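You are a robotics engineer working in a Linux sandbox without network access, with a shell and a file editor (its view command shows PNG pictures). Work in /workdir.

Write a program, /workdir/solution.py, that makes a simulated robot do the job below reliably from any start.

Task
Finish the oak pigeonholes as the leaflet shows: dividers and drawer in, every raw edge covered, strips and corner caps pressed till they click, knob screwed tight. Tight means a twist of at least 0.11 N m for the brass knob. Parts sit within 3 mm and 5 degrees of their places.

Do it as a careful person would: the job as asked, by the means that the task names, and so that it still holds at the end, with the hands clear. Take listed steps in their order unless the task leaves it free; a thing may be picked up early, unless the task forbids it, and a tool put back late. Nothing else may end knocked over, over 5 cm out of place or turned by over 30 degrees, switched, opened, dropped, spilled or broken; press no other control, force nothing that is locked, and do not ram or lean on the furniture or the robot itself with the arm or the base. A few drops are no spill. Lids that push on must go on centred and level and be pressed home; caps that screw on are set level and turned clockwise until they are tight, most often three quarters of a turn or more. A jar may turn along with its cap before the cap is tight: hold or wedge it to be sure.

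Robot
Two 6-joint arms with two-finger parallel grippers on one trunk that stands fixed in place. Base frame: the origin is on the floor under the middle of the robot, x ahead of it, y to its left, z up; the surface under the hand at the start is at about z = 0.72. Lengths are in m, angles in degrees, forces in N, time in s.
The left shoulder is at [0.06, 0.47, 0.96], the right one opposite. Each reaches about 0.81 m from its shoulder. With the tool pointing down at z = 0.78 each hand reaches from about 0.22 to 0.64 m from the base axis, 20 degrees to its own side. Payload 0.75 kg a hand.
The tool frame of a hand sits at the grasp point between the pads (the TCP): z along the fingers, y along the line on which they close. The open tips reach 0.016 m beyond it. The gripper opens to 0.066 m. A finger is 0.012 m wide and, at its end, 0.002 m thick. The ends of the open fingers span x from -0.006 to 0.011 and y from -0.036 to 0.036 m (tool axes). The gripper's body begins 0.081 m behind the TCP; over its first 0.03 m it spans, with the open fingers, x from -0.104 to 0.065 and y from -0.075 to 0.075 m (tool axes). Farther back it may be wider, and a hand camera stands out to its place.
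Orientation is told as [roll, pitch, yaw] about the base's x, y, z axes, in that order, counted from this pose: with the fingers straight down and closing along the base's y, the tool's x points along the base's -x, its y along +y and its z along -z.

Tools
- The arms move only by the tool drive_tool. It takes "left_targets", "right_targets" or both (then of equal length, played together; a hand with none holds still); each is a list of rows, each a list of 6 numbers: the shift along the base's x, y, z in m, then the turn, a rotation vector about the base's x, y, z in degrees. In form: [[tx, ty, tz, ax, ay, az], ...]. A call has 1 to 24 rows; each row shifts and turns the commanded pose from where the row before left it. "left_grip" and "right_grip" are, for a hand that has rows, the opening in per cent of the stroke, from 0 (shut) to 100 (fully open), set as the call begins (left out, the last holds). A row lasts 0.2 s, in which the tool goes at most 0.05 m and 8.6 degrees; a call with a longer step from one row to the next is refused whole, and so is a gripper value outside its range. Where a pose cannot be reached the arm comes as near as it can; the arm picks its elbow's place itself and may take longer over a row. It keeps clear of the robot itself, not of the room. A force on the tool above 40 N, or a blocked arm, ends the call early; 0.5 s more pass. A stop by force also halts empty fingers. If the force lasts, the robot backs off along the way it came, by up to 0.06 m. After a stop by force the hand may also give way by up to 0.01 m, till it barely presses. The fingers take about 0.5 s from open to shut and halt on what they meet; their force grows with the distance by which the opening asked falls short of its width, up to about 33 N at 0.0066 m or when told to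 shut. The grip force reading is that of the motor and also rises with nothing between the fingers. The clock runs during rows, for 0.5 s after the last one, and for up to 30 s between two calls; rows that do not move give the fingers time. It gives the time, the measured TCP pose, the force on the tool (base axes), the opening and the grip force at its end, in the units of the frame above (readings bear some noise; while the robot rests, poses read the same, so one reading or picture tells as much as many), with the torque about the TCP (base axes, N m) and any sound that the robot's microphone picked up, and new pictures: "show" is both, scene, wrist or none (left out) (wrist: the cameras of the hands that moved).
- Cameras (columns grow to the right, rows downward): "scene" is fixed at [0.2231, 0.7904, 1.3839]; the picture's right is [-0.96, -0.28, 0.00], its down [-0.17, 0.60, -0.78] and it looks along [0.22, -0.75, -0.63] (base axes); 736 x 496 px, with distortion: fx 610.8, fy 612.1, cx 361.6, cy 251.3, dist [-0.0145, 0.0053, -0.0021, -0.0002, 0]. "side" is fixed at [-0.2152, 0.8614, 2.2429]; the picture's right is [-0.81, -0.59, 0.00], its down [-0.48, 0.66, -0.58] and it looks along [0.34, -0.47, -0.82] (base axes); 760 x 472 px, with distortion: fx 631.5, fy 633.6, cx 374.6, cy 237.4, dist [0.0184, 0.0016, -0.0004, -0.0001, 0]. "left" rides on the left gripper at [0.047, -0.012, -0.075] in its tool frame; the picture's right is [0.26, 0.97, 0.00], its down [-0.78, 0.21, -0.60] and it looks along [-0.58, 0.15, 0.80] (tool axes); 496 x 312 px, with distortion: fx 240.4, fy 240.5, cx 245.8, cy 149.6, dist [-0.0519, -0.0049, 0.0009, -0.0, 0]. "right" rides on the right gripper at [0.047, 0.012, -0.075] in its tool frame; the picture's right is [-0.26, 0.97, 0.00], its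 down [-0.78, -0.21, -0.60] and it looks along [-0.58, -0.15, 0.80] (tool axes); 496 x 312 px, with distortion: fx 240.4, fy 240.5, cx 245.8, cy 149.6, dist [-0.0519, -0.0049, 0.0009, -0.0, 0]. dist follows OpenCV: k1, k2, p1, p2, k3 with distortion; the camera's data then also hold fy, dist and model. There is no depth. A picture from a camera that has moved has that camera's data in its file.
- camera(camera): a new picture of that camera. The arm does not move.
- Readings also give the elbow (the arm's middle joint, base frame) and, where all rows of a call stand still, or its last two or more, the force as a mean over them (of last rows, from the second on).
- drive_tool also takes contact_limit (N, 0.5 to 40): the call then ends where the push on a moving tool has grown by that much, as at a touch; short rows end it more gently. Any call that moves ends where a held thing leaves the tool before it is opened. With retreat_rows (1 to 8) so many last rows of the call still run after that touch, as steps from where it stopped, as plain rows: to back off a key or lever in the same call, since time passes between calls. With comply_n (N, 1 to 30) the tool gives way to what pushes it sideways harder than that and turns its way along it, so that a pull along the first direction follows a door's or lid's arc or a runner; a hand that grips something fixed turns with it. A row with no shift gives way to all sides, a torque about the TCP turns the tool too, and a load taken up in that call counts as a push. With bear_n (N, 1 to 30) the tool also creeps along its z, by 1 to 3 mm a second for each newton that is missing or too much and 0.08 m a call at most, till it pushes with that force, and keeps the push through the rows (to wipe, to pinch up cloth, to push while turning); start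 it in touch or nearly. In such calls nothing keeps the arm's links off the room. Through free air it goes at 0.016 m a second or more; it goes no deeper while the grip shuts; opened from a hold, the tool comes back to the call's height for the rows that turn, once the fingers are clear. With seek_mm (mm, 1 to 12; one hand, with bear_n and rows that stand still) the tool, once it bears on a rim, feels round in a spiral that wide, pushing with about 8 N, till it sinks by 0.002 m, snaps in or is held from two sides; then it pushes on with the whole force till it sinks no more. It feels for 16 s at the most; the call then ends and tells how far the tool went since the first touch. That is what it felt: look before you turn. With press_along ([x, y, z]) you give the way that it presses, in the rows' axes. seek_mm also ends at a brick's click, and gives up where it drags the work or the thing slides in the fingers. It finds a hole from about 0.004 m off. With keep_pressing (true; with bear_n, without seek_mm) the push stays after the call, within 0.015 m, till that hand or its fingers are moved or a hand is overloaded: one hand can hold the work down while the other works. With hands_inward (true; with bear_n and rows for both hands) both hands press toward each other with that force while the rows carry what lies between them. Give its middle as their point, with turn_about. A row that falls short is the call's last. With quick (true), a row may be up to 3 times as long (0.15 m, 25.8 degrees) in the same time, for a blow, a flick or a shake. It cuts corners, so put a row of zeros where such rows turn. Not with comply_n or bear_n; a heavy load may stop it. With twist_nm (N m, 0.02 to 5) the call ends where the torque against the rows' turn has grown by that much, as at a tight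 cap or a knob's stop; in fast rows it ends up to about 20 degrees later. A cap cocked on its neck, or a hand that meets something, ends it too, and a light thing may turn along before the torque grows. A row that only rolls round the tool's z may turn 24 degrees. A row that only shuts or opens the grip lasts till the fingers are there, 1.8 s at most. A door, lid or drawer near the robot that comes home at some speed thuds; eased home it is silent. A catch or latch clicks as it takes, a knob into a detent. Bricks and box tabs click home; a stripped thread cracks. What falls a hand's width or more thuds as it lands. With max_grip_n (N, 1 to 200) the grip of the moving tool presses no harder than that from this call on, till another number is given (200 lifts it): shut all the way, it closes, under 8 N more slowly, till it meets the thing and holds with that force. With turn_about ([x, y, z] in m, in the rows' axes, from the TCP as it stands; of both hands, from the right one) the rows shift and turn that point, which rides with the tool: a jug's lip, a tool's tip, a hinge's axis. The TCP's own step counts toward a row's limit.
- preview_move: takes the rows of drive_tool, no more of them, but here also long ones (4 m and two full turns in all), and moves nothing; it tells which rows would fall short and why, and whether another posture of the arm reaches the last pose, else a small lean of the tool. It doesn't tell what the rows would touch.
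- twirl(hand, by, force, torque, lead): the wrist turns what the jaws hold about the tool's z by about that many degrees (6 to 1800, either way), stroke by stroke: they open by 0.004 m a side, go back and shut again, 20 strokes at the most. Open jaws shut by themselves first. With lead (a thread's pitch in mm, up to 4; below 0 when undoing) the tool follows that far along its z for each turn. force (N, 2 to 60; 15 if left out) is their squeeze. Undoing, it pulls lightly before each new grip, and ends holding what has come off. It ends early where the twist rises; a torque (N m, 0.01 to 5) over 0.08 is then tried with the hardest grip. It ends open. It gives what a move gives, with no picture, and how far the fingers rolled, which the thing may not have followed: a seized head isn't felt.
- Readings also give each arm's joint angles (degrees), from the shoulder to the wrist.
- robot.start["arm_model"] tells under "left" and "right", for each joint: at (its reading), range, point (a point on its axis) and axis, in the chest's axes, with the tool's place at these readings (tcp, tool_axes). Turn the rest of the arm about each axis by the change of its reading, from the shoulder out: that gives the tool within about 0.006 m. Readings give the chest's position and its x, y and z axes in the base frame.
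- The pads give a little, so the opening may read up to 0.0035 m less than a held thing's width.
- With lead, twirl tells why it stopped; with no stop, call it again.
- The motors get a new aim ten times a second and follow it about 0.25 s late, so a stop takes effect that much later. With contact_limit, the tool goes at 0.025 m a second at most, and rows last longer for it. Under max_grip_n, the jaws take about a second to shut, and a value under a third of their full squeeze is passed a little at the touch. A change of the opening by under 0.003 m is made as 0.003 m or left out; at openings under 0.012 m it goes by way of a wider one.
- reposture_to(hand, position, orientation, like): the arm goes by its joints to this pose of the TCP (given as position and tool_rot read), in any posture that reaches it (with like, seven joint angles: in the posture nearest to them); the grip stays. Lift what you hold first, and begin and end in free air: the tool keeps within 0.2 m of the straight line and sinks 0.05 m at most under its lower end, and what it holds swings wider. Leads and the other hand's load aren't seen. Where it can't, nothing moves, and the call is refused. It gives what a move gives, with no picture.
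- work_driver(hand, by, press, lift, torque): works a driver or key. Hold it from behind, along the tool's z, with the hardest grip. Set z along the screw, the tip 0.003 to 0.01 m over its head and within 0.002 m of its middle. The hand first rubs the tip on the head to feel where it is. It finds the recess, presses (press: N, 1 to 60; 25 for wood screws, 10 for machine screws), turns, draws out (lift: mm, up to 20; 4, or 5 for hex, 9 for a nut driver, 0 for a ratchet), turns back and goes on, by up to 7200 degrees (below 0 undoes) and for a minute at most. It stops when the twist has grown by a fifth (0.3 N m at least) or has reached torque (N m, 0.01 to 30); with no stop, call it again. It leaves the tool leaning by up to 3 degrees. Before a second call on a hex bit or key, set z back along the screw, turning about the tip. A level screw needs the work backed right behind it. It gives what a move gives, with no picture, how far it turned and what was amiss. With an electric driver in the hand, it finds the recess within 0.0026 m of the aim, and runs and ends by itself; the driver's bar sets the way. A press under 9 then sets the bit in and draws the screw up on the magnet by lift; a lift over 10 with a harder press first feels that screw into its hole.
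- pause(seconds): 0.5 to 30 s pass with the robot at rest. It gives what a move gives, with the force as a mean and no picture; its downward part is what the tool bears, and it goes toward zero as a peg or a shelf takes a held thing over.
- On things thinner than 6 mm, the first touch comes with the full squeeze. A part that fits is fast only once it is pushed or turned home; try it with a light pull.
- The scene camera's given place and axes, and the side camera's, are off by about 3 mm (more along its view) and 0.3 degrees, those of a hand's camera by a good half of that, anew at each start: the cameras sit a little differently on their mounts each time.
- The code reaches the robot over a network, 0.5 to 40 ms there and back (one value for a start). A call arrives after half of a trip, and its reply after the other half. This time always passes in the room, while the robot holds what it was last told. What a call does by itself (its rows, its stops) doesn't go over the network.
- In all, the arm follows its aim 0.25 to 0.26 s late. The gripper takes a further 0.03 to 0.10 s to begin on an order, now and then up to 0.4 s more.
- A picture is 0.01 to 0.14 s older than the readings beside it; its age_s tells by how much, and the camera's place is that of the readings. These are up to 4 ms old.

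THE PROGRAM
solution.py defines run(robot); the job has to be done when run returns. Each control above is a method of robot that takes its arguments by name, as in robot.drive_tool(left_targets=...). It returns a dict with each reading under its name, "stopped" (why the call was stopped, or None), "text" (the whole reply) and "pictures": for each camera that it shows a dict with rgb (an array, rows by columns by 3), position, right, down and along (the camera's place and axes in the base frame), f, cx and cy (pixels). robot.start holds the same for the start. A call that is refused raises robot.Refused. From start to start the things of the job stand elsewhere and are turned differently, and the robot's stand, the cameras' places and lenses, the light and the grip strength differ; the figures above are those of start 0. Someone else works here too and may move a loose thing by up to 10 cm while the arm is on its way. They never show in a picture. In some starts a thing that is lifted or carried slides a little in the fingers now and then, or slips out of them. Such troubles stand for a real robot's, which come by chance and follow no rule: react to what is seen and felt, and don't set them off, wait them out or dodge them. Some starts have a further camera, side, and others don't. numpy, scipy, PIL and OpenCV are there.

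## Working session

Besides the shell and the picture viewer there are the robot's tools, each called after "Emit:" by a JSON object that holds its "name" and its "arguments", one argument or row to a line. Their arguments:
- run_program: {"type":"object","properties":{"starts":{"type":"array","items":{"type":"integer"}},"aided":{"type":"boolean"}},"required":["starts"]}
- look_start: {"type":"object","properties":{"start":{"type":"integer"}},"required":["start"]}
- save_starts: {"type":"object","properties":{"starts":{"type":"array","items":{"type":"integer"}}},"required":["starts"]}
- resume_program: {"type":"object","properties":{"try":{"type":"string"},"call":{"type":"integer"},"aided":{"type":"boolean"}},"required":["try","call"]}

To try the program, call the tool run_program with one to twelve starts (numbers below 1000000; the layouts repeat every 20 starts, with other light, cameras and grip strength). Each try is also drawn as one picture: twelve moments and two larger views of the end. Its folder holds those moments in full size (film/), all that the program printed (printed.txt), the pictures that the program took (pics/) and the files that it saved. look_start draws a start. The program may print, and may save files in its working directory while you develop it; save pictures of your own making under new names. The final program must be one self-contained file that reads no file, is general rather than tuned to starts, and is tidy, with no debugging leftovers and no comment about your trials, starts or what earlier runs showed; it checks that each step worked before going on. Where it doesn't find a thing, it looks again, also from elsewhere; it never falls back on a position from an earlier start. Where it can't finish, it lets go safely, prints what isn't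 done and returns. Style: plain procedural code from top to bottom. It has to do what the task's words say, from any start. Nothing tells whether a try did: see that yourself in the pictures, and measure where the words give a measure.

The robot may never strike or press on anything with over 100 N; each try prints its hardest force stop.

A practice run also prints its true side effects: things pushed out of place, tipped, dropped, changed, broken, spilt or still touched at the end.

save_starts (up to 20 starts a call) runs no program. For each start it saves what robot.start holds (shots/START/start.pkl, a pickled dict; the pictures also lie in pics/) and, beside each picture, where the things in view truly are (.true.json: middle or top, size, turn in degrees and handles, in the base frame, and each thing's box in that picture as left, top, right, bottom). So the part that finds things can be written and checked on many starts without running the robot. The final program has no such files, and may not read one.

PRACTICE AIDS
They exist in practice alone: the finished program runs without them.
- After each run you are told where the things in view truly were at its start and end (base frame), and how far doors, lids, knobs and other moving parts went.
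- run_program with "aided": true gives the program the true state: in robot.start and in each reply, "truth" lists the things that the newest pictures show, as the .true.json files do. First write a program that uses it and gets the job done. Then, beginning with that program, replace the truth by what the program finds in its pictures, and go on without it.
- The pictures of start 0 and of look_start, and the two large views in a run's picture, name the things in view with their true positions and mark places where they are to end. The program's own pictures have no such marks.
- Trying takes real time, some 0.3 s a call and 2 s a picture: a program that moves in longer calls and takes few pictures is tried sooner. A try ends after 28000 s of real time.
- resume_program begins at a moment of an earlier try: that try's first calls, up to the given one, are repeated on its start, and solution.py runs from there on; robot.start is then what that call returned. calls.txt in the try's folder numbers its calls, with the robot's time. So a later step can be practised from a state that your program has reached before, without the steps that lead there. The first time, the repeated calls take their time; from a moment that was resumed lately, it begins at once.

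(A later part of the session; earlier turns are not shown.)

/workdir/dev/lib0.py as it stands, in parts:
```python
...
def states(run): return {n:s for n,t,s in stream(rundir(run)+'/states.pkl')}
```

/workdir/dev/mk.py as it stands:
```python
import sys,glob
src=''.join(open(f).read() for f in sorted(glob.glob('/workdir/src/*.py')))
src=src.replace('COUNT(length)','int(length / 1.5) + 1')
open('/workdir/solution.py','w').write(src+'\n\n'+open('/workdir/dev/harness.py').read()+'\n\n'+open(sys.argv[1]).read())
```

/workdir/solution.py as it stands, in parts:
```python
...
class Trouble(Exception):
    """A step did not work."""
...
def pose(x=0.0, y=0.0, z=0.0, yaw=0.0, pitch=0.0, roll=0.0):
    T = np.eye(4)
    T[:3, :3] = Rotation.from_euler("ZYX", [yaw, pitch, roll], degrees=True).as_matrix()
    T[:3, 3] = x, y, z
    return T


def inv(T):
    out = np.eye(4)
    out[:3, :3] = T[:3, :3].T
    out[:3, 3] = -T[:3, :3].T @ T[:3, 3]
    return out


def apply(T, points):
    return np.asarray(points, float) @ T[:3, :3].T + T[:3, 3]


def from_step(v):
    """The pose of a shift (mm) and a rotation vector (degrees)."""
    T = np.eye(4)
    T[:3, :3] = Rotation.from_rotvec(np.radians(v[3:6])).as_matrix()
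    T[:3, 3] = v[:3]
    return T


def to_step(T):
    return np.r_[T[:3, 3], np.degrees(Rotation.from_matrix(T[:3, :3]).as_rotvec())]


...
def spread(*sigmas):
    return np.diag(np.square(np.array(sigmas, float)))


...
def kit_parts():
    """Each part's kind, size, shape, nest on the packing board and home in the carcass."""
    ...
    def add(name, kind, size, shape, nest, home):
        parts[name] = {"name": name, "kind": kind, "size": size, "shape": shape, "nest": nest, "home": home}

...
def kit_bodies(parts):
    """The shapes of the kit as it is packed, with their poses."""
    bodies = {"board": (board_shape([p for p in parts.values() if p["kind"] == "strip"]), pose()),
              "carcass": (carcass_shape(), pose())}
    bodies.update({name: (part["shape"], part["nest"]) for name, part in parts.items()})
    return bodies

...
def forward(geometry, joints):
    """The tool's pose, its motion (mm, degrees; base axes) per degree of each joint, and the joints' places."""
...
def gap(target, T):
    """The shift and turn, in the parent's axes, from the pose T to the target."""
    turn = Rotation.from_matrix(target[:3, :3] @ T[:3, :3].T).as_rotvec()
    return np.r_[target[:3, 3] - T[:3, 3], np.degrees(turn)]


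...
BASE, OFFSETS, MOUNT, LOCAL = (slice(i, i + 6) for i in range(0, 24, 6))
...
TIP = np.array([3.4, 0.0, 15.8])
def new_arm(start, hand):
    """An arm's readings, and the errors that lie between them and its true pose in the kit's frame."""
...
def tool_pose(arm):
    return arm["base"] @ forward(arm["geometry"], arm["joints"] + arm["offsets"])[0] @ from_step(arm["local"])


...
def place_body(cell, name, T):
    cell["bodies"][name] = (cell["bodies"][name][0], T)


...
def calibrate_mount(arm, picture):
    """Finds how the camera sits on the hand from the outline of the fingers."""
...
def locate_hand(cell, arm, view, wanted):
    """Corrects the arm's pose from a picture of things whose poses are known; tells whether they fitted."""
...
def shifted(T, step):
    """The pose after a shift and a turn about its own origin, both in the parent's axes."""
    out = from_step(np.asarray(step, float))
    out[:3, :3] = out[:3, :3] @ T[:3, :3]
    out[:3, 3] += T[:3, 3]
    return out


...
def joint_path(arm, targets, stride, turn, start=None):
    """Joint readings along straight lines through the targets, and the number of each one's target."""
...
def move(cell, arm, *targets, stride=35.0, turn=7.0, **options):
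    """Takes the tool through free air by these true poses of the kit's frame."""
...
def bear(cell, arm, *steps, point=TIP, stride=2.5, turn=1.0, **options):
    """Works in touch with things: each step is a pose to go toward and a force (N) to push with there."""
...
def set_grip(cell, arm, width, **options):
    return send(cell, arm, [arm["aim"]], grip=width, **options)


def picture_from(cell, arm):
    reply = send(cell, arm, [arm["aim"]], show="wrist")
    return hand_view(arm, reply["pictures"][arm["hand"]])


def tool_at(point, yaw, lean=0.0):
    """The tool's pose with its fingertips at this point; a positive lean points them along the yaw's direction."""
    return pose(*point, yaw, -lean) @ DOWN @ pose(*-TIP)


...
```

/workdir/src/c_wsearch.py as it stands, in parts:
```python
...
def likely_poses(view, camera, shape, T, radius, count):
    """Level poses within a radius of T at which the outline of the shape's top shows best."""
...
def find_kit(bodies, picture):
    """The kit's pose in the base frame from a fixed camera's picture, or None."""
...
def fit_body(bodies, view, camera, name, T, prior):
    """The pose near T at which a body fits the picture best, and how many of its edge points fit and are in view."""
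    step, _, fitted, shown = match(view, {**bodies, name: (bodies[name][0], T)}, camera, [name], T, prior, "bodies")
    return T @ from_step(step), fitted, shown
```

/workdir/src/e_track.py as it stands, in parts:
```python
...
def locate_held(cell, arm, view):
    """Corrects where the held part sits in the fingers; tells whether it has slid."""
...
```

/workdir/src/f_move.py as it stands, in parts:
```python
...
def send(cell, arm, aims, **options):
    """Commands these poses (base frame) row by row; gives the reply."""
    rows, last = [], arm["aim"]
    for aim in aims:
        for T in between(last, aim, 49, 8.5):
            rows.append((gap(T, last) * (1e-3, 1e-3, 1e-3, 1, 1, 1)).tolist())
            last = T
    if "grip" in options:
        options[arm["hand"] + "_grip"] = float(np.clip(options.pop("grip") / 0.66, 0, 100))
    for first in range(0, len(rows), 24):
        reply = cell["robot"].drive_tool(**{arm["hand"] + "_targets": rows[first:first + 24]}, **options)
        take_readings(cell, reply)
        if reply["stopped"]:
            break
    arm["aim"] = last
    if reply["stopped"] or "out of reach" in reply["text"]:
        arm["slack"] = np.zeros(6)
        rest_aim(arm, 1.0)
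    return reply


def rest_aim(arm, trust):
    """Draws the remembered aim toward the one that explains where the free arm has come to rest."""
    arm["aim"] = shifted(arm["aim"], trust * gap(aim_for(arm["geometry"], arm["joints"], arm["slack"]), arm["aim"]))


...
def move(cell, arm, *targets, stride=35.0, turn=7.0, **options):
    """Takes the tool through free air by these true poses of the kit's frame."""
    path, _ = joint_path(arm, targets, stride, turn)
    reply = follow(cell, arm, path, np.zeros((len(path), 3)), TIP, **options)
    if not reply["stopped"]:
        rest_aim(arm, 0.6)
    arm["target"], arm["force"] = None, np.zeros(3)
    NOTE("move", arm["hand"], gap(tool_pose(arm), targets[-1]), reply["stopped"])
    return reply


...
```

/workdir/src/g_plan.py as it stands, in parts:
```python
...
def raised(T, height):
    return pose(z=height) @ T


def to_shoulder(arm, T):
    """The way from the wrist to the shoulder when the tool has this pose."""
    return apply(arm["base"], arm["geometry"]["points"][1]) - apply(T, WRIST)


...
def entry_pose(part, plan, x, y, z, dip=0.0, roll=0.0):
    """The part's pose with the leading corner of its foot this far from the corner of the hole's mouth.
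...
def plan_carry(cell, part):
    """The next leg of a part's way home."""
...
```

```bash
cd /workdir && cat > src/h_job.py <<'E'


# ---------------------------------------------------------------- getting about and looking

TRAVEL_HEIGHT = 135.0
PARKED = {"left": tool_at((-90, 330, 210), 0), "right": tool_at((-90, -330, 210), 0)}
CARCASS_PLAY = spread(0.6, 0.6, 0.1, 0.02, 0.02, 0.15)
IN_NEST = spread(0.7, 0.7, 0.3, 0.2, 0.2, 0.7)
ASTRAY = spread(3, 3, 0.5, 0.3, 0.3, 3)


def travel_pose(cell, arm, T):
    """The pose above T at which the hand and its load pass over everything, drawn in if that is far out."""
    lowest = apply(T, TIP)[2]
    if arm["held"]:
        lowest = min(lowest, apply(T @ arm["grasp"], (0, 0, -cell["parts"][arm["held"]]["foot"][2]))[2])
    T = raised(T, max(TRAVEL_HEIGHT - lowest, 0))
    way = to_shoulder(arm, T)
    return pose(*way[:2] * max(1 - 578 / np.linalg.norm(way), 0)) @ T


def travel(cell, arm, target, **options):
    """Goes up, across and down to the target, turning the hand whichever way round the wrist allows."""
    up, over = travel_pose(cell, arm, tool_pose(arm)), travel_pose(cell, arm, target)
    way = [up, over, target]
    try:
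        joint_path(arm, way, 35, 7)
    except Trouble:
        way.insert(1, shifted(up, gap(over, up) / 2))
        way[1] = shifted(way[1], (0, 0, 0, 0, 0, 180))
    move(cell, arm, *way, **options)


def call_up(cell, hand):
    """Gives one arm, with the other parked out of its way."""
    for other, arm in cell["arms"].items():
        if other != hand and np.linalg.norm(gap(PARKED[other], tool_pose(arm))[:3]) > 30:
            travel(cell, arm, PARKED[other])
    cell["arms"][hand]["cov"][BASE, BASE] += CARCASS_PLAY
    return cell["arms"][hand]


def look(cell, arm, at_carcass=False):
    """Takes a picture and corrects the hand and its load by it; gives the view, or None if nothing fitted."""
    view = picture_from(cell, arm)
    known = [name for name in cell["bodies"] if name not in cell["loose"]]
    good = at_carcass and locate_hand(cell, arm, view, ["carcass"] + cell["fitted"])
    good = good or locate_hand(cell, arm, view, known)
    if arm["held"]:
        locate_held(cell, arm, view)
    SNAP(cell)
    return view if good else None


def see_part(cell, arm, view, name, prior):
    """Corrects a part's pose from a hand's view: True if it is there, False if not, None if it is out of sight."""
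    T, fitted, shown = fit_body(cell["bodies"], view, tool_pose(arm) @ arm["mount"], name, cell["bodies"][name][1], prior)
    NOTE("see", name, gap(T, cell["bodies"][name][1]), fitted, shown)
    if shown < 12:
        return None
    if fitted > 0.45 * shown:
        place_body(cell, name, T)
    return fitted > 0.45 * shown


def search_view(cell, view, camera, name):
    """Looks for a part that has been moved but still stands upright; tells whether it was found."""
    shape, last = cell["bodies"][name]
    found, most = None, 20
    for T in likely_poses(view, camera, shape, pose(*last[:2, 3], cell["parts"][name]["foot"][2]), 130, 5):
        T, fitted, shown = fit_body(cell["bodies"], view, camera, name, T, ASTRAY)
        NOTE("search", name, to_step(T), fitted, shown)
        merit = fitted * (1.15 if T[:3, 0] @ last[:3, 0] > 0 else 1.0)
        if fitted > 0.55 * shown and merit > most:
            found, most = T, merit
    if found is not None:
        place_body(cell, name, found)
        cell["loose"].add(name)
    return found is not None


def search(cell, arm, name):
    """Looks for a missing part from several sides."""
    x, y = cell["bodies"][name][1][:2, 3]
    for dx, dy, yaw in ((-90, 0, 0), (-50, 60, -50), (-50, -60, 50), (-140, 0, 0)):
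        travel(cell, arm, tool_at((max(x + dx, -170), y + dy, 220), yaw))
        view = look(cell, arm)
        if view and search_view(cell, view, tool_pose(arm) @ arm["mount"], name):
            return
    raise Trouble(f"the {name} is nowhere to be seen")


# ---------------------------------------------------------------- taking a part

def still_there(cell, arm, name):
    """Looks whether the part, and the loose things about it, are where they were thought to be."""
    view = look(cell, arm)
    if not view:
        return None
    for other in [name] + sorted(cell["loose"] - {name}):
        if see_part(cell, arm, view, other, ASTRAY if other in cell["loose"] else IN_NEST) is False:
            search(cell, arm, other)
            return False
    return True


def take(cell, arm, part, plan):
    """Picks the part up; tells whether that worked."""
    name, width = part["name"], part["size"][1]

    def above(height):
        return raised(cell["bodies"][name][1] @ inv(plan["grasp"]), height)

    travel(cell, arm, above(max(plan["depth"] + 35, 115 - apply(above(0), TIP)[2])), grip=width + OPEN_TO_TAKE)
    for height, stride in ((plan["depth"] + 14, 15), (0, 7)):
        if still_there(cell, arm, name) is False:
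            return False
        move(cell, arm, above(height), stride=stride)
    look(cell, arm)
    if np.linalg.norm(gap(above(0), tool_pose(arm))[:3]) > 1.0:
        move(cell, arm, above(0))
    set_grip(cell, arm, 0)
    NOTE("grip", name, arm["width"], gap(tool_pose(arm), above(0)))
    if abs(arm["width"] - width + 1.2) > 2.5:
        set_grip(cell, arm, width + OPEN_TO_TAKE)
        move(cell, arm, above(plan["depth"] + 20), stride=10)
        return False
    # The closing fingers centre the part and turn it square to their faces.
    off = to_step(pose(*-TIP) @ inv(tool_pose(arm)) @ cell["bodies"][name][1] @ inv(plan["grasp"]) @ pose(*TIP))
    arm["grasp"] = arm["grasped"] = pose(*TIP) @ from_step(off * (1, 0, 1, 0, 1, 0)) @ pose(*-TIP) @ plan["grasp"]
    arm["held"], arm["play"] = name, spread(0.5, 0.3, 0.4, 1.2, 1.0, 0.8)
    cell["loose"].add(name)
    move(cell, arm, raised(tool_pose(arm), 20), stride=5)
    return True


# ---------------------------------------------------------------- putting a part in

def entry_tool(arm, part, plan, *where):
    return entry_pose(part, plan, *where) @ inv(arm["grasp"])


def guide(cell, arm, part, plan, where, force, **options):
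    """Leads the held part toward an entry pose while its foot pushes with a force (toward the corner, and up)."""
    force = (plan["seat"] @ pose(yaw=plan["yaw"]))[:3, :3] @ np.multiply(force, (*plan["lead"], 1))
    foot = apply(arm["grasp"], (0, 0, -part["foot"][2]))
    bear(cell, arm, (entry_tool(arm, part, plan, *where), force), point=foot, **options)
    NOTE("guide", where, to_step(inv(entry_pose(part, plan, 0, 0, 0)) @ cell["bodies"][part["name"]][1]), cell["reply"][arm["hand"] + "_force"])


def depth_in(cell, part, plan):
    """How deep the higher end of the held part's foot is in its hole."""
    length, _, depth = part["foot"]
    ends = apply(cell["bodies"][part["name"]][1], [(s * length / 2, 0, -depth) for s in (-1, 1)])
    return plan["seat"][2, 3] - depth + part["travel"] - ends[:, 2].max()


def enter(cell, arm, part, plan, shift):
    """Sets a corner of the tilted foot into the hole, slides it into the hole's corner and stands the part up."""
    (x, y), z = -np.array(part["short"]) + shift, -part["bite"]
    down = -1.0 if part["bite"] < 2 else 0.0
    move(cell, arm, entry_tool(arm, part, plan, x, y, 20, 1, 1), stride=12)
    look(cell, arm, True)
    move(cell, arm, entry_tool(arm, part, plan, x, y, 6 + 4 * (part["kind"] == "strip"), 1, 1), stride=5)
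    guide(cell, arm, part, plan, (x, y, z, 1, 1), (0, 0, down))
    if part["dip"]:
        guide(cell, arm, part, plan, (1.4, y, z, 1, 1), (0.45, 0, down), stride=1)
        guide(cell, arm, part, plan, (1.4, y, z - 0.5, 0, 1), (0.45, 0, down - 0.5), turn=0.5)
    guide(cell, arm, part, plan, (0.3 if part["dip"] else x, 1, z - 1, 0, 1), (0, 0.7, down - 0.5), stride=1)
    guide(cell, arm, part, plan, (0, 0.7, -min(5, part["loose"] - 0.5)), (0, 0.6, -1.3), turn=1.2)
    depth = min(part["loose"], 13)
    guide(cell, arm, part, plan, (0, 0, -depth), (0, 0, -1))
    look(cell, arm, True)
    NOTE("entered", part["name"], depth_in(cell, part, plan), "of", depth)
    return depth_in(cell, part, plan) > 0.55 * depth


def lower(cell, arm, part, plan):
    """Lets a tall part down its grooves, rocking it a little where it sticks."""
    for depth in (35, 60, part["loose"]):
        for x, y in ((0, 0), (1, 0), (-1, 0), (0, 1), (0, -1), (0, 0)):
            guide(cell, arm, part, plan, (x, y, -depth - 1, 0.1 * x), (0, 0, -1 - 2 * np.hypot(x, y)), stride=5)
            if depth_in(cell, part, plan) > depth - 2.5:
                break
        else:
            raise Trouble(f"the {part['name']} sticks")


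def press(cell, arm, part, plan):
    """Presses the held part harder and harder; tells whether it clicked."""
    for force in (8, 12, 16, 21, 27):
        if "snap" in cell["heard"]:
            break
        guide(cell, arm, part, plan, (0, 0, -part["travel"]), (0, 0, -force))
    guide(cell, arm, part, plan, (0, 0, -part["travel"]), (0, 0, 0))
    return "snap" in cell["heard"]


def leave(cell, arm, part, plan):
    """Opens the fingers and lifts the hand off the part."""
    set_grip(cell, arm, part["size"][1] + OPEN_TO_LEAVE)
    arm["held"] = None
    place_body(cell, part["name"], raised(plan["seat"], 0 if plan["final"] else part["travel"] - part["loose"]))
    move(cell, arm, raised(tool_pose(arm), plan["depth"] + 14), stride=10)


def put(cell, arm, part, plan):
    """Brings the held part to the plan's seat and leaves it there."""
    if np.allclose(plan["seat"][:3, 3], STAND[:3, 3]):
        for height, stride in ((100, 35), (25, 15)):
            target = raised(plan["seat"], height) @ inv(arm["grasp"])
            travel(cell, arm, target) if height > 50 else move(cell, arm, target, stride=stride)
            look(cell, arm)
        move(cell, arm, raised(plan["seat"], 5) @ inv(arm["grasp"]), stride=6)
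        bear(cell, arm, (raised(plan["seat"], -1) @ inv(arm["grasp"]), (0, 0, -1)))
        return leave(cell, arm, part, plan)
    arm["cov"][BASE, BASE] += CARCASS_PLAY
    travel(cell, arm, travel_pose(cell, arm, entry_tool(arm, part, plan, 0, 0, 20, 1, 1)))
    look(cell, arm, True)
    cell["heard"] = ""
    for shift in ((0, 0), (-1.2, -0.6), (0.8, 0.8), (-1.5, 0.8), (1, -1.2)):
        if enter(cell, arm, part, plan, shift):
            if part["loose"] > 20:
                lower(cell, arm, part, plan)
                guide(cell, arm, part, plan, (0, 0, -part["loose"]), (0, 0, 0))
            if part["kind"] not in ("cap", "strip") or not plan["final"] or press(cell, arm, part, plan):
                return leave(cell, arm, part, plan)
        guide(cell, arm, part, plan, (0, 0, 15), (0, 0, 0), stride=4)
    raise Trouble(f"the {part['name']} doesn't go in")


def fit_part(cell, part):
    """Takes a part home, by way of the other hand where one doesn't reach."""
    name = part["name"]
    for _ in range(8):
        plan = plan_carry(cell, part)
        NOTE("PLAN", name, plan["dev"], plan["final"])
        arm = call_up(cell, plan["hand"])
        if not take(cell, arm, part, plan):
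            continue
        put(cell, arm, part, plan)
        view = look(cell, arm, plan["final"])
        if view:
            see_part(cell, arm, view, name, spread(0.6, 0.6, 2, 0.5, 0.5, 0.5))
        SNAP(cell)
        if plan["final"]:
            cell["loose"].discard(name)
            cell["fitted"].append(name)
            return
        CHECK(cell, "staged " + name)
    raise Trouble(f"the {name} can't be picked up")


# ---------------------------------------------------------------- the job

def find_start(cell):
    """Finds the kit with the fixed cameras, then each hand with its own."""
    pictures = {name: picture for name, picture in cell["reply"]["pictures"].items() if name not in cell["arms"]}
    for swing in (0, -30, 25, None):
        kits = (find_kit(cell["bodies"], picture) for picture in pictures.values())
        kit = next((kit for kit in kits if kit is not None), None)
        if kit is not None:
            break
        if swing is None:
            raise Trouble("the kit is nowhere to be seen")
        for arm in cell["arms"].values():
            move(cell, arm, forward(arm["geometry"], np.array([swing, 0, 85, 0, 85, swing]))[0])
        pictures = {name: cell["robot"].camera(camera=name)["pictures"][name] for name in pictures}
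    for arm in cell["arms"].values():
        arm["base"] = inv(kit)
        move(cell, arm, PARKED[arm["hand"]])
    for (hand, arm), side in zip(cell["arms"].items(), (1, -1)):
        seen = 0
        for x, y, yaw in ((-120, 200, -30), (-90, 330, 0), (-130, 260, -15), (-60, 280, -50), (-90, 330, 0)):
            move(cell, arm, tool_at((x, side * y, 200), side * yaw))
            seen += look(cell, arm) is not None
            if seen == 2:
                break
        else:
            raise Trouble(f"the {hand} hand's camera doesn't find the kit")


def run(robot):
    parts = kit_parts()
    cell = {"robot": robot, "reply": robot.start, "heard": "", "parts": parts, "bodies": kit_bodies(parts),
            "fitted": [], "loose": {"drawer"}, "arms": {hand: new_arm(robot.start, hand) for hand in PARKED}}
    for hand, arm in cell["arms"].items():
        calibrate_mount(arm, robot.start["pictures"][hand])
    find_start(cell)
    for part in parts.values():
        fit_part(cell, part)
E
cat > dev/harness.py <<'E'
# dev-only: logging proxy, checkpoints
import pickle,time,copy,os,traceback
np.set_printoptions(precision=2,suppress=True,linewidth=250)
DEV={'n':0,'t0':time.time(),'log':False}
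def NOTE(*a):
    if DEV['log']:
        with open('log.txt','a') as o: print(DEV['n'],*[round(float(x),2) if isinstance(x,float) else x for x in a],file=o)
class Proxy:
    def __init__(s,robot): s._r=robot; s.start=robot.start; s.Refused=robot.Refused; DEV['log']=True
    def __getattr__(s,name):
        f=getattr(s._r,name)
        def call(**k):
            r=f(**k); DEV['n']+=1
            ex=[l for l in r['text'].split('\n') if not l.startswith(('left_','right_','chest','clock','left joints','right joints'))]
            if ex and name!='camera': NOTE('***',name,ex)
            DEV['last']=r
            with open('replies.pkl','ab') as o: pickle.dump((DEV['n'],name,k,r),o)
            return r
        return call
def slim(cell):
    return copy.deepcopy({k:v for k,v in cell.items() if k not in('robot','reply','bodies','parts')})|{'poses':{n:b[1].copy() for n,b in cell['bodies'].items()}}
def SNAP(cell,tag=''):
    if DEV['log']:
        with open('states.pkl','ab') as o: pickle.dump((DEV['n'],tag,slim(cell)),o)
def CHECK(cell,tag):
    SNAP(cell,'CHECK '+tag); NOTE('== CHECK',tag,'clock',cell['reply']['clock'],'real',round(time.time()-DEV['t0']),'cpu',round(time.process_time()))
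def stream(path):
    with open(path,'rb') as f:
        while True:
            try: yield pickle.load(f)
            except (EOFError,pickle.UnpicklingError): return
def fatten(s):
    parts=kit_parts(); B=kit_bodies(parts); cell=copy.deepcopy(s); poses=cell.pop('poses')
    cell['parts']=parts; cell['bodies']={n:(B[n][0],poses[n]) for n in poses}
    return cell
def RESUME(robot,run,call):
    import glob
    d=sorted(glob.glob(f'/workdir/runs/{run}*'))[0]
    s=[s for n,t,s in stream(d+'/states.pkl') if n==call][-1]
    cell=fatten(s); cell['robot']=Proxy(robot); cell['reply']=robot.start; DEV['n']=call
    return cell
def FRESH(robot):
    parts = kit_parts()
    cell = {"robot": Proxy(robot), "reply": robot.start, "heard": "", "parts": parts, "bodies": kit_bodies(parts),
            "fitted": [], "loose": {"drawer"}, "arms": {hand: new_arm(robot.start, hand) for hand in PARKED}}
    for hand, arm in cell["arms"].items():
        calibrate_mount(arm, robot.start["pictures"][hand])
    find_start(cell); CHECK(cell,'start')
    return cell
def JOB(cell,upto=None):
    try:
        for name,part in cell['parts'].items():
            if name not in cell['fitted']:
                fit_part(cell,part); CHECK(cell,name)
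            if name==upto: break
    except Exception:
        NOTE('FAILED',traceback.format_exc()); print(traceback.format_exc()[-300:]); CHECK(cell,'failed')
E
cat > tmp/j1.py <<'E'
def run(robot):
    JOB(FRESH(robot),'far right cap')
E
python3 dev/mk.py tmp/j1.py && python3 -c "import ast;ast.parse(open('solution.py').read())"; nproc; df -h /workdir | tail -1; du -sh runs
```

```text
2
/dev/vda        252G  1.9G   80G   3% /
299M	runs
```

```bash
cd /workdir && python3 - <<'E'
def sub(f,a,b,n=1):
    s=open(f).read(); assert a in s,(f,a); open(f,'w').write(s.replace(a,b))
sub('src/f_move.py','''        rest_aim(arm, 1.0)
    return reply
''','''        rest_aim(arm, 1.0)
    if reply["stopped"] and "twist_nm" not in options:
        raise Trouble(f"the {arm['hand']} hand was stopped: {reply['stopped']}")
    return reply
''')
sub('src/f_move.py','''    if not reply["stopped"]:
        rest_aim(arm, 0.6)
''','''    rest_aim(arm, 0.6)
''')
sub('src/f_move.py',''', gap(tool_pose(arm), targets[-1]), reply["stopped"])''',''', gap(tool_pose(arm), targets[-1]))''')
E
python3 dev/mk.py tmp/j1.py
```

```text
(no output)
```

Emit:
{"name": "run_program", "arguments": {
  "starts": [1,6,7]
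}}

```text
start 1: the program ran to its end; ended at 70 s after 40 calls; force stops 0; side effects: ph upright0 is still touched; picture: runs/017_start1/film.png
truly, at the start (base frame, m): upright divider middle [0.503, 0.375, 0.768], turned -90.0 degrees; upright divider middle [0.503, 0.325, 0.768], turned -90.0 degrees; short divider middle [0.558, 0.275, 0.768], turned 0.0 degrees; short divider middle [0.448, 0.275, 0.768], turned 0.0 degrees; short divider middle [0.558, 0.225, 0.768], turned 0.0 degrees; little drawer middle [0.443, 0.21, 0.784], turned 0.0 degrees; corner cap middle [0.338, 0.375, 0.739], turned -90.0 degrees; corner cap middle [0.338, 0.333, 0.739], turned -90.0 degrees; corner cap middle [0.338, 0.291, 0.739], turned -90.0 degrees; corner cap middle [0.338, 0.249, 0.739], turned -90.0 degrees; long edge strip middle [0.448, -0.22, 0.747], turned 0.0 degrees; medium edge strip middle [0.398, -0.298, 0.747], turned -90.0 degrees; medium edge strip middle [0.398, -0.376, 0.747], turned -90.0 degrees; long edge strip middle [0.448, -0.259, 0.747], turned 0.0 degrees; medium edge strip middle [0.398, -0.337, 0.747], turned -90.0 degrees; medium edge strip middle [0.398, -0.415, 0.747], turned -90.0 degrees
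truly, at the end (base frame, m): upright divider middle [0.452, 0.031, 0.851], turned -90.0 degrees; upright divider middle [0.503, 0.325, 0.768], turned -90.0 degrees; short divider middle [0.558, 0.275, 0.768], turned 0.0 degrees; short divider middle [0.448, 0.275, 0.768], turned 0.0 degrees; short divider middle [0.558, 0.225, 0.768], turned 0.0 degrees; little drawer middle [0.443, 0.21, 0.784], turned 0.0 degrees; corner cap middle [0.338, 0.375, 0.739], turned -90.0 degrees; corner cap middle [0.338, 0.333, 0.739], turned -90.0 degrees; corner cap middle [0.338, 0.291, 0.739], turned -90.0 degrees; corner cap middle [0.338, 0.249, 0.739], turned -90.0 degrees; long edge strip middle [0.448, -0.22, 0.747], turned 0.0 degrees; medium edge strip middle [0.398, -0.298, 0.747], turned -90.0 degrees; medium edge strip middle [0.398, -0.376, 0.747], turned -90.0 degrees; long edge strip middle [0.448, -0.259, 0.747], turned 0.0 degrees; medium edge strip middle [0.398, -0.337, 0.747], turned -90.0 degrees; medium edge strip middle [0.398, -0.415, 0.747], turned -90.0 degrees
  put(cell, arm, part, plan)
    ~~~^^^^^^^^^^^^^^^^^^^^^^^
  File "solution.py", line 1220, in put
    lower(cell, arm, part, plan)
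    ~~~~~^^^^^^^^^^^^^^^^^^^^^^^
  File "solution.py", line 1182, in lower
    raise Trouble(f"the {part['name']} sticks")
<run_path>.Trouble: the left upright sticks

start 6: the program ran to its end; ended at 499 s after 295 calls; force stops 0; side effects: none; picture: runs/017_start6/film.png
truly, at the start (base frame, m): upright divider middle [0.503, 0.375, 0.768], turned -90.0 degrees; upright divider middle [0.503, 0.325, 0.768], turned -90.0 degrees; short divider middle [0.558, 0.275, 0.768], turned 0.0 degrees; short divider middle [0.448, 0.275, 0.768], turned 0.0 degrees; short divider middle [0.558, 0.225, 0.768], turned 0.0 degrees; little drawer middle [0.443, 0.21, 0.784], turned 0.0 degrees; corner cap middle [0.338, 0.375, 0.739], turned -90.0 degrees; corner cap middle [0.338, 0.333, 0.739], turned -90.0 degrees; corner cap middle [0.338, 0.291, 0.739], turned -90.0 degrees; corner cap middle [0.338, 0.249, 0.739], turned -90.0 degrees; long edge strip middle [0.448, -0.22, 0.747], turned 0.0 degrees; medium edge strip middle [0.398, -0.298, 0.747], turned -90.0 degrees; medium edge strip middle [0.398, -0.376, 0.747], turned -90.0 degrees; long edge strip middle [0.448, -0.259, 0.747], turned 0.0 degrees; medium edge strip middle [0.398, -0.337, 0.747], turned -90.0 degrees; medium edge strip middle [0.398, -0.415, 0.747], turned -90.0 degrees
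truly, at the end (base frame, m): upright divider middle [0.453, 0.033, 0.786], turned -90.0 degrees; upright divider middle [0.453, -0.063, 0.786], turned 90.0 degrees; short divider middle [0.421, -0.015, 0.786], turned -90.0 degrees; short divider middle [0.485, 0.08, 0.786], turned -90.0 degrees; short divider middle [0.485, -0.11, 0.786], turned -91.0 degrees; little drawer middle [0.519, 0.237, 0.784], turned -5.0 degrees; corner cap middle [0.554, -0.158, 0.829], turned 89.0 degrees; corner cap middle [0.338, 0.333, 0.739], turned -90.0 degrees; corner cap middle [0.338, 0.291, 0.739], turned -90.0 degrees; corner cap middle [0.338, 0.249, 0.739], turned -90.0 degrees; long edge strip middle [0.448, -0.22, 0.747], turned 0.0 degrees; medium edge strip middle [0.398, -0.298, 0.747], turned -90.0 degrees; medium edge strip middle [0.398, -0.376, 0.747], turned -90.0 degrees; long edge strip middle [0.448, -0.259, 0.747], turned 0.0 degrees; medium edge strip middle [0.398, -0.337, 0.747], turned -90.0 degrees; medium edge strip middle [0.398, -0.415, 0.747], turned -90.0 degrees

start 7: the program ran to its end; ended at 55 s after 37 calls; force stops 0; side effects: ph upright0 is still touched; picture: runs/017_start7/film.png
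truly, at the start (base frame, m): upright divider middle [0.503, 0.375, 0.768], turned -90.0 degrees; upright divider middle [0.503, 0.325, 0.768], turned -90.0 degrees; short divider middle [0.558, 0.275, 0.768], turned 0.0 degrees; short divider middle [0.448, 0.275, 0.768], turned 0.0 degrees; short divider middle [0.558, 0.225, 0.768], turned 0.0 degrees; little drawer middle [0.443, 0.21, 0.784], turned 0.0 degrees; corner cap middle [0.338, 0.375, 0.739], turned -90.0 degrees; corner cap middle [0.338, 0.333, 0.739], turned -90.0 degrees; corner cap middle [0.338, 0.291, 0.739], turned -90.0 degrees; corner cap middle [0.338, 0.249, 0.739], turned -90.0 degrees; long edge strip middle [0.448, -0.22, 0.747], turned 0.0 degrees; medium edge strip middle [0.398, -0.298, 0.747], turned -90.0 degrees; medium edge strip middle [0.398, -0.376, 0.747], turned -90.0 degrees; long edge strip middle [0.448, -0.259, 0.747], turned 0.0 degrees; medium edge strip middle [0.398, -0.337, 0.747], turned -90.0 degrees; medium edge strip middle [0.398, -0.415, 0.747], turned -90.0 degrees
truly, at the end (base frame, m): upright divider middle [0.452, 0.031, 0.851], turned -90.0 degrees; upright divider middle [0.503, 0.325, 0.768], turned -90.0 degrees; short divider middle [0.558, 0.275, 0.768], turned 0.0 degrees; short divider middle [0.448, 0.275, 0.768], turned 0.0 degrees; short divider middle [0.558, 0.225, 0.768], turned 0.0 degrees; little drawer middle [0.443, 0.21, 0.784], turned 0.0 degrees; corner cap middle [0.338, 0.375, 0.739], turned -90.0 degrees; corner cap middle [0.338, 0.333, 0.739], turned -90.0 degrees; corner cap middle [0.338, 0.291, 0.739], turned -90.0 degrees; corner cap middle [0.338, 0.249, 0.739], turned -90.0 degrees; long edge strip middle [0.448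, -0.22, 0.747], turned 0.0 degrees; medium edge strip middle [0.398, -0.298, 0.747], turned -90.0 degrees; medium edge strip middle [0.398, -0.376, 0.747], turned -90.0 degrees; long edge strip middle [0.448, -0.259, 0.747], turned 0.0 degrees; medium edge strip middle [0.398, -0.337, 0.747], turned -90.0 degrees; medium edge strip middle [0.398, -0.415, 0.747], turned -90.0 degrees
  put(cell, arm, part, plan)
    ~~~^^^^^^^^^^^^^^^^^^^^^^^
  File "solution.py", line 1220, in put
    lower(cell, arm, part, plan)
    ~~~~~^^^^^^^^^^^^^^^^^^^^^^^
  File "solution.py", line 1182, in lower
    raise Trouble(f"the {part['name']} sticks")
<run_path>.Trouble: the left upright sticks
```

```bash
cd /workdir; cut -c1-200 runs/017_start1/log.txt | head -75; echo; tail -n +14 runs/017_start7/log.txt | grep -v " move " | cut -c1-200 | head -50
```

```text
0 kit [457.91 238.15 739.76   0.66   0.07  75.87] 171 1416
0 kit [ 460.67  233.31  741.18   -0.25   -0.44 -101.46] 176 1374
0 kit [449.46 236.84 742.53   0.05   0.05  80.53] 190 1353
0 kit [458.83 236.25 744.38   0.02   0.13 -99.7 ] 188 1356
0 kit [456.18 255.38 732.4    0.06  -0.03  66.01] 128 1373
0 kit [ 452.62  248.94  736.22   -0.02   -0.07 -114.25] 121 1304
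0 kit [445.55 242.75 739.19   0.22   0.25  65.52] 123 1302
0 kit [ 452.19  247.54  736.74   -0.      0.19 -113.08] 103 1283
0 kit [465.76 244.09 737.01   0.     0.14  78.31] 158 1458
0 kit [ 462.96  245.33  741.16   -0.01   -0.16 -100.56] 165 1394
0 kit [464.13 213.55 735.09   0.16  -0.01  67.28] 89 672
0 kit [ 463.4   215.48  737.08    0.02    0.05 -112.99] 78 648
0 kit [464.9  235.57 744.16  -0.17  -0.01  79.77] 85 693
0 kit [468.06 237.82 742.26  -0.23  -0.06 -99.22] 88 689
0 kit [459.66 230.3  736.27   0.19   0.1   81.21] 96 679
0 kit [ 463.19  233.59  744.05    0.02   -0.14 -102.05] 94 657
0 kit [463.2  235.63 740.5    0.17   0.09  86.15] 92 651
0 kit [456.33 233.24 736.41   0.06   0.21 -94.83] 84 661
0 kit [462.99 237.28 746.33  -0.19  -0.03  79.67] 85 696
0 kit [466.08 239.15 744.23  -0.24  -0.05 -98.89] 92 693
1 move left [ 0.66  0.8  -0.86  0.11  0.14  0.47]
2 move right [ 0.09 -1.59 -1.32 -0.11  0.24 -0.07]
4 kit [447.59 -12.31 740.12   0.03  -0.05   0.01] 1371 1592
4 kit [447.57 -12.29 740.15   0.03  -0.05   0.01] 1370 1592
5 move left [ 0.6  -1.47  0.35 -0.13  0.15 -0.51]
6 move right [-0.94  1.93 -0.78 -0.13 -0.35 -0.01]
7 move left [-0.98  0.43 -2.45  0.24  0.13  0.39]
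8 hand left [ 2.69 -2.18 -3.16 -0.24  0.98  2.85] 813 840 
9 move left [ 0.98  1.43  0.48 -0.23 -0.21 -0.04]
10 hand left [-0.57  0.53  0.24  0.02  0.13 -0.09] 562 599 
11 move right [-0.16  0.13 -0.43  0.04  0.33 -0.01]
12 hand right [ 7.72 -5.77 -1.7  -3.47 -0.57 -4.63] 816 963 
13 move right [ 0.36 -1.17 -0.82 -0.34  0.07  0.07]
14 hand right [-0.05  0.39  2.24 -0.03  0.01  0.02] 379 531 
14 == CHECK start clock 31.8 real 45 cpu 13
14 PLAN left upright ('left', 36, 0, 20, 0, 0, [381, 552]) True
15 move left [-1.7  -0.42 -0.05  0.16  0.03 -0.16]
16 hand left [-0.35 -0.19 -0.33 -0.04  0.05 -0.01] 435 461 
16 see left upright [ 0.06  0.03 -0.11 -0.01 -0.01  0.02] 141 158
16 see drawer [0. 0. 0. 0. 0. 0.] 0 0
17 move left [ 0.1  -1.34  0.34  0.1   0.04 -0.36]
18 hand left [ 0.05  0.03  0.04  0.04 -0.02  0.04] 382 424 
18 see left upright [-0.05  0.02 -0.06 -0.02 -0.09 -0.02] 164 204
18 see drawer [0. 0. 0. 0. 0. 0.] 0 0
19 move left [-0.06  0.14  0.33  0.08  0.08 -0.04]
20 hand left [ 0.05 -0.07  0.37  0.02 -0.04  0.01] 299 380 
21 grip left upright 15.5 [ 0.09  0.22 -0.87 -0.   -0.12 -0.11]
22 move left [-1.53  0.84 -2.59 -0.06  0.39  0.14]
23 move left [-0.91 -0.42 -2.3   0.48 -0.04 -0.34]
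24 hand left [-0.47 -0.33  0.11  0.14  0.08  0.1 ] 439 482 
24 held [-0.59  0.07  0.52  0.25 -0.07 -0.03] 137 245 | far [-0.8   0.13  0.7   0.2  -0.14  0.03] 139 245 
25 move left [ 0.38 -0.17  0.82 -0.01 -0.02  0.06]
26 hand left [-0.27  0.09 -0.03  0.01  0.05  0.02] 490 544 
26 held [-0.7   0.02  0.65  0.35 -0.13 -0.06] 131 245 | far [-1.04  0.09  0.96  0.33 -0.26  0.01] 131 244 
27 move left [ 0.06 -0.33  0.59 -0.09 -0.14 -0.09]
28 guide (np.float64(-1.0), np.float64(-2.5), -3.0, 1, 1) [ -2.7   18.49  -1.02 -14.02  -2.08  -0.36] [-0.2, 0.0, 0.7]
29 guide (1.4, np.float64(-2.5), -3.0, 1, 1) [ -4.29  18.93  -1.89 -14.03  -2.07   0.15] [6.7, -6.0, -3.1]
30 guide (1.4, np.float64(-2.5), -3.5, 0, 1) [ -1.23  19.21  -6.67 -13.69  -0.02   0.56] [-4.6, 4.9, -1.7]
31 guide (0.3, 1, -4.0, 0, 1) [ -0.6   20.1   -6.89 -14.01   0.28   0.49] [5.0, -9.5, -3.5]
32 guide (0, 0.7, -5) [-0.56  1.84 -8.09  0.11  0.21  0.61] [-4.8, 5.1, -1.4]
33 guide (0, 0, -13) [ -0.8    0.98 -15.2    0.12   0.13   0.17] [1.5, -2.5, 3.6]
34 hand left [ 0.23 -0.81  0.2  -0.14 -0.01  0.02] 405 440 
34 held [-0.58  0.06  0.56  0.4  -0.34 -0.63] 150 245 | far [-0.78  0.15  0.74  0.32 -0.4  -0.57] 151 243 
34 entered left upright 15.54 of 13
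35 guide (0, 0, -36, 0.0) [ -1.16  -1.51 -19.03  -0.35  -1.01   0.24] [-5.8, 4.8, 17.6]
36 guide (1, 0, -36, 0.1) [ -1.27  -1.43 -19.55  -0.72  -1.3    0.08] [-4.2, 2.2, 18.8]
37 guide (-1, 0, -36, -0.1) [ -0.91  -1.68 -19.98  -0.44  -0.79  -0.09] [-11.8, 11.9, 17.6]
38 guide (0, 1, -36, 0.0) [ -0.95  -1.62 -20.28  -0.63  -0.89   0.03] [-2.2, 2.2, 19.2]
39 guide (0, -1, -36, 0.0) [ -0.8   -1.79 -20.55  -0.36  -0.8    0.15] [-10.9, 12.1, 17.8]
40 guide (0, 0, -36, 0.0) [ -0.71  -1.76 -20.76  -0.45  -0.79   0.11] [-5.1, 3.5, 17.3]
40 FAILED Traceback (most recent call last):
  File "solution.py", line 1343, in JOB
    fit_part(cell,part); CHECK(cell,name)
    ~~~~~~~~^^^^^^^^^^^
  File "solution.py", line 1237, in fit_part

10 PLAN left upright ('left', 36, 0, 20, 0, 0, [388, 555]) True
12 hand left [-1.94  0.03 -0.13  0.01  0.08 -0.06] 471 486 
12 see left upright [ 0.02  0.01 -0.05 -0.01 -0.04  0.05] 145 154
12 see drawer [0. 0. 0. 0. 0. 0.] 0 0
14 hand left [ 0.02 -0.13 -0.03 -0.01 -0.04  0.06] 409 460 
14 see left upright [-0.21  0.03 -0.11 -0.03 -0.05 -0.03] 169 214
14 see drawer [0. 0. 0. 0. 0. 0.] 0 0
16 hand left [ 0.25 -0.14  0.02 -0.   -0.05 -0.05] 321 440 
18 grip left upright 15.4 [-1.66 -0.57 -0.24 -0.27  0.37 -0.17]
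21 hand left [-0.18 -1.26 -1.12  0.34  0.14  0.02] 440 489 
21 held [-0.45  0.05 -0.06 -0.3   0.04 -0.05] 148 244 | far [-0.63  0.09  0.03 -0.34  0.01 -0.01] 146 245 
23 hand left [-0.27  0.05 -0.05 -0.    0.09  0.03] 490 550 
23 held [-0.58 -0.01  0.08 -0.16 -0.08 -0.09] 137 245 | far [-0.95  0.13  0.33 -0.31 -0.17  0.  ] 136 246 
25 guide (np.float64(-1.0), np.float64(-2.5), -3.0, 1, 1) [ -1.95  18.05  -2.68 -13.91  -2.04   0.15] [1.2, -1.8, -0.1]
26 guide (1.4, np.float64(-2.5), -3.0, 1, 1) [ -3.19  18.82  -2.95 -13.74  -1.96   0.33] [5.1, -5.7, -2.5]
27 guide (1.4, np.float64(-2.5), -3.5, 0, 1) [ -1.49  18.87  -6.76 -13.68   0.     0.73] [-4.8, 4.6, -1.5]
28 guide (0.3, 1, -4.0, 0, 1) [ -1.7   20.11  -7.4  -14.24   0.03   0.5 ] [4.7, -7.8, -3.7]
29 guide (0, 0.7, -5) [-0.73  2.64 -8.39 -0.06  0.34  1.07] [-5.8, 6.3, -1.0]
30 guide (0, 0, -13) [ -0.72   1.01 -14.32   0.14   0.44   0.8 ] [-2.0, 1.7, 1.7]
31 hand left [ 0.2  -0.94  0.13 -0.18 -0.07  0.05] 414 458 
31 held [-0.53  0.03 -0.03  0.21 -0.44 -0.75] 169 251 | far [-0.71  0.09  0.07  0.14 -0.48 -0.7 ] 169 250 
31 entered left upright 14.96 of 13
32 guide (0, 0, -36, 0.0) [ -1.13  -1.02 -18.29  -0.6   -0.92   0.48] [-6.7, 5.4, 17.9]
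33 guide (1, 0, -36, 0.1) [ -1.35  -1.41 -18.88  -0.73  -1.41   0.29] [-5.8, 4.2, 19.0]
34 guide (-1, 0, -36, -0.1) [ -0.61  -2.17 -19.35  -0.19  -0.93   0.02] [-13.8, 12.7, 17.9]
35 guide (0, 1, -36, 0.0) [ -0.56  -2.16 -19.64  -0.3   -1.02  -0.02] [-4.8, 4.1, 20.8]
36 guide (0, -1, -36, 0.0) [ -0.57  -2.44 -20.25  -0.39  -1.01  -0.06] [-10.6, 11.2, 17.5]
37 guide (0, 0, -36, 0.0) [ -0.48  -2.3  -20.46  -0.49  -1.01  -0.  ] [-5.5, 2.0, 18.0]
37 FAILED Traceback (most recent call last):
  File "solution.py", line 1343, in JOB
    fit_part(cell,part); CHECK(cell,name)
    ~~~~~~~~^^^^^^^^^^^
  File "solution.py", line 1237, in fit_part
    put(cell, arm, part, plan)
    ~~~^^^^^^^^^^^^^^^^^^^^^^^
  File "solution.py", line 1220, in put
    lower(cell, arm, part, plan)
    ~~~~~^^^^^^^^^^^^^^^^^^^^^^^
  File "solution.py", line 1182, in lower
    raise Trouble(f"the {part['name']} sticks")
<run_path>.Trouble: the left upright sticks

37 == CHECK failed clock 55.4 real 110 cpu 6
```

```bash
cd /workdir && sed -i 's/np.float64(\([-0-9.]*\))/\1/g' runs/017*/log.txt; grep -E "guide \(.*-(13|36|61|85|84)|entered|PLAN|CHECK|grip|\*\*\*|search" runs/017_start6/log.txt | cut -c1-170
```

```text
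10 == CHECK start clock 16.7 real 22 cpu 4
10 PLAN left upright ('left', 36, 0, 20, 0, 0, [386, 556]) True
18 grip left upright 15.4 [ 0.07 -0.87 -0.24  0.26 -0.01 -0.06]
25 guide (-1.0, -2.5, -3.0, 1, 1) [ -2.3   19.11  -0.38 -13.9   -2.1   -0.32] [-2.6, 1.3, -0.6]
27 guide (1.4, -2.5, -3.5, 0, 1) [ -1.54  18.9   -4.69 -13.85   0.05   0.29] [-4.3, 5.8, -1.7]
30 guide (0, 0, -13) [ -0.44   0.48 -14.51   0.37   0.58   0.22] [-3.9, 3.3, 1.9]
31 entered left upright 15.28 of 13
32 guide (0, 0, -36, 0.0) [ -0.81  -1.34 -18.38  -0.33  -0.73   0.04] [-5.3, 5.0, 16.8]
33 guide (1, 0, -36, 0.1) [ -0.85  -1.52 -18.87  -0.42  -0.83   0.  ] [-4.2, 3.9, 20.7]
34 guide (-1, 0, -36, -0.1) [ -0.83  -2.32 -19.39  -0.04  -0.52  -0.25] [-11.7, 12.2, 17.5]
35 guide (0, 1, -36, 0.0) [ -1.09  -1.77 -19.66  -0.61  -0.92  -0.17] [-5.9, 6.6, 17.5]
36 guide (0, -1, -36, 0.0) [  0.73  -0.39 -38.24  -0.07   0.29   0.22] [-3.3, 4.2, 0.7]
37 guide (0, 0, -61, 0.0) [  0.57  -0.04 -62.92  -0.19   0.02   0.11] [2.9, -3.5, 0.5]
38 guide (0, 0, -85, 0.0) [  0.26  -0.71 -82.8   -0.21  -0.15   0.06] [-0.7, -0.3, 3.2]
39 guide (0, 0, -84) [  0.04   0.38 -82.61  -0.12   0.05   0.19] [5.1, -7.3, -5.0]
42 == CHECK left upright clock 62.3 real 128 cpu 6
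42 PLAN right upright ('left', 36, 0, 0, 0, 180, [471, 558]) False
50 grip right upright 15.4 [ 0.64 -0.35  0.37  0.   -0.23 -0.06]
60 == CHECK staged right upright clock 91.8 real 180 cpu 9
60 PLAN right upright ('right', 36, 180, 10, 0, 180, [489, 561]) True
69 grip right upright 15.4 [-0.5  -0.03 -1.57 -0.06  0.05  0.04]
77 guide (1.4, -2.5, -3.0, 1, 1) [  4.11  17.44  -1.32 -13.86   1.96  -0.19] [7.5, 5.6, -2.6]
79 guide (0.3, 1, -4.0, 0, 1) [  0.81  21.23  -6.54 -13.91  -0.22  -0.29] [5.0, 5.2, -2.9]
81 guide (0, 0, -13) [  0.64   1.09 -16.05   0.33  -0.39  -0.46] [-2.3, -3.9, 0.3]
82 entered right upright 15.27 of 13
83 guide (0, 0, -36, 0.0) [  0.62  -0.09 -18.67  -0.26   0.43  -0.35] [-5.8, -5.2, 18.7]
84 guide (1, 0, -36, 0.1) [  0.53  -0.28 -19.15  -0.36   0.93  -0.22] [-4.3, -5.3, 22.0]
85 guide (-1, 0, -36, -0.1) [  0.16  -0.84 -19.67  -0.16   0.53   0.04] [-11.0, -10.7, 18.4]
86 guide (0, 1, -36, 0.0) [  0.65  -0.58 -19.96  -0.35   0.73   0.08] [-4.1, -3.6, 21.5]
87 guide (0, -1, -36, 0.0) [ -1.13  -0.46 -38.44   0.35  -0.37  -0.23] [0.2, -2.3, 1.4]
88 guide (0, 0, -61, 0.0) [ -0.88   0.29 -61.11   0.04   0.01  -0.25] [0.2, 0.6, 2.1]
89 guide (0, 0, -85, 0.0) [ -0.33   0.44 -83.91   0.03  -0.1   -0.13] [0.1, 0.6, 3.0]
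90 guide (0, 0, -84) [ -0.29   0.8  -84.11   0.13  -0.01  -0.24] [1.9, 3.1, -4.5]
93 == CHECK right upright clock 144.6 real 289 cpu 12
93 PLAN middle divider ('left', 36, 0, 20, 0, 180, [471, 562]) True
102 grip middle divider 11.0 [ 0.31 -0.83  1.5  -0.34 -0.62  0.04]
114 guide (0, 0, -13) [ 3.16 -1.97 -5.01  0.26 -0.76 -0.12] [-1.8, 0.3, 7.4]
115 entered middle divider 2.94 of 13
125 guide (0, 0, -13) [ 3.47 -2.25 -4.79  0.04 -0.67  0.23] [-4.1, 2.0, 7.7]
126 entered middle divider 3.06 of 13
136 guide (0, 0, -13) [ 2.99 -1.42 -6.72  0.13 -0.42 -0.  ] [-3.4, 1.1, 6.2]
137 entered middle divider 0.57 of 13
147 guide (0, 0, -13) [ -0.08  -1.19 -16.16   0.03  -0.07  -0.12] [0.5, -1.7, 1.7]
148 entered middle divider 16.38 of 13
149 guide (0, 0, -36, 0.0) [ -0.07  -0.99 -37.61   0.03   0.15  -0.14] [-0.6, -0.2, 2.8]
150 guide (0, 0, -61, 0.0) [  0.1   -0.87 -63.31  -0.     0.24  -0.2 ] [0.1, -1.8, 1.6]
151 guide (0, 0, -85, 0.0) [  0.11  -0.26 -84.78  -0.02  -0.07  -0.15] [-0.4, -0.1, 3.5]
152 guide (0, 0, -84) [ -0.61  -0.24 -84.16  -0.01  -0.17   0.15] [6.2, -5.3, -4.8]
155 == CHECK middle divider clock 247.0 real 564 cpu 17
155 PLAN right divider ('left', 36, 0, 5, 0, 180, [542, 542]) False
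163 grip right divider 10.8 [ 0.84  0.8  -0.83 -0.04 -0.28  0.09]
173 == CHECK staged right divider clock 278.5 real 626 cpu 21
173 PLAN right divider ('right', 36, 180, 10, 0, 180, [490, 553]) True
182 grip right divider 10.8 [-0.13 -0.14 -0.71 -0.08 -0.08 -0.07]
194 guide (0, 0, -13) [  1.05   0.04 -17.14  -0.15  -0.22  -0.12] [0.0, 1.1, 1.6]
195 entered right divider 16.83 of 13
196 guide (0, 0, -36, 0.0) [  0.14  -0.28 -38.68   0.24  -0.36   0.05] [0.8, 0.3, 2.4]
197 guide (0, 0, -61, 0.0) [  0.08   0.05 -63.28   0.12  -0.35  -0.24] [-1.2, -0.4, 1.2]
198 guide (0, 0, -85, 0.0) [  0.41   0.33 -85.68   0.11  -0.34  -0.35] [0.8, 0.6, 4.2]
199 guide (0, 0, -84) [  0.69   0.2  -85.57   0.21  -0.15  -0.27] [9.0, 7.4, -3.2]
202 == CHECK right divider clock 330.4 real 740 cpu 27
202 PLAN left divider ('left', 29, 180, 20, -10, 0, [509, 541]) True
209 search drawer [ 65.76 251.52  91.93  -0.2   -0.02 174.32] 57 83
209 search drawer [ 65.71 251.41  91.96  -0.01  -0.11  -5.52] 57 58
209 search drawer [ 65.62 251.54  92.07  -0.2   -0.04 174.5 ] 57 83
209 search drawer [ 65.57 251.46  92.09   0.    -0.11  -5.32] 58 58
209 search drawer [ 77.55 246.87  92.    -0.     0.02 176.78] 3 80
209 search drawer [ 77.72 250.33  92.     0.    -0.    -5.02] 6 59
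209 search drawer [-48.47 304.04  92.03  -0.01   0.01  90.18] 24 93
209 search drawer [-45.06 304.06  92.07  -0.02   0.01 -90.07] 40 130
209 search drawer [-68.92  96.45  92.     0.01   0.    89.88] 17 38
209 search drawer [-68.47  96.48  92.01  -0.01   0.   -90.14] 15 34
209 PLAN left divider ('left', 36, 0, 15, 0, 180, [389, 557]) True
217 grip left divider 11.0 [ 0.27 -0.25 -0.54 -0.1   0.03  0.26]
229 guide (0, 0, -13) [ 3.6  -0.67 -9.85  0.71 -0.71 -0.43] [2.1, -4.1, 2.8]
230 entered left divider 5.97 of 13
240 guide (0, 0, -13) [ -0.56   0.01 -14.83  -0.01  -0.18   0.06] [1.3, -1.7, 1.7]
241 entered left divider 14.89 of 13
242 guide (0, 0, -36, 0.0) [  0.46  -0.34 -35.91  -0.07  -0.08   0.14] [0.7, -0.2, 0.8]
243 guide (0, 0, -61, 0.0) [  0.31  -0.21 -61.88   0.01  -0.08   0.02] [0.8, 0.0, 1.8]
244 guide (0, 0, -85, 0.0) [  0.29  -0.27 -84.45   0.09  -0.09   0.02] [1.5, 0.6, 2.9]
245 guide (0, 0, -84) [  0.04  -0.44 -84.36  -0.01  -0.19  -0.12] [4.8, -2.1, -5.0]
248 == CHECK left divider clock 422.1 real 953 cpu 40
248 PLAN far right cap ('left', 8, 0, 0, 0, 270, [297, 462]) False
256 grip far right cap 14.5 [ 0.31  1.13 -0.03  0.16 -0.01  0.29]
267 entered far right cap 7.63 of 7
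270 == CHECK staged far right cap clock 458.8 real 1031 cpu 44
270 PLAN far right cap ('right', 8, 180, 35, 0, 180, [563, 494]) True
279 grip far right cap 14.5 [ 0.42  0.47  0.66  0.17 -0.23 -0.12]
290 entered far right cap 5.71 of 7
291 *** drive_tool ['heard: snap']
295 == CHECK far right cap clock 499.4 real 1125 cpu 47
```

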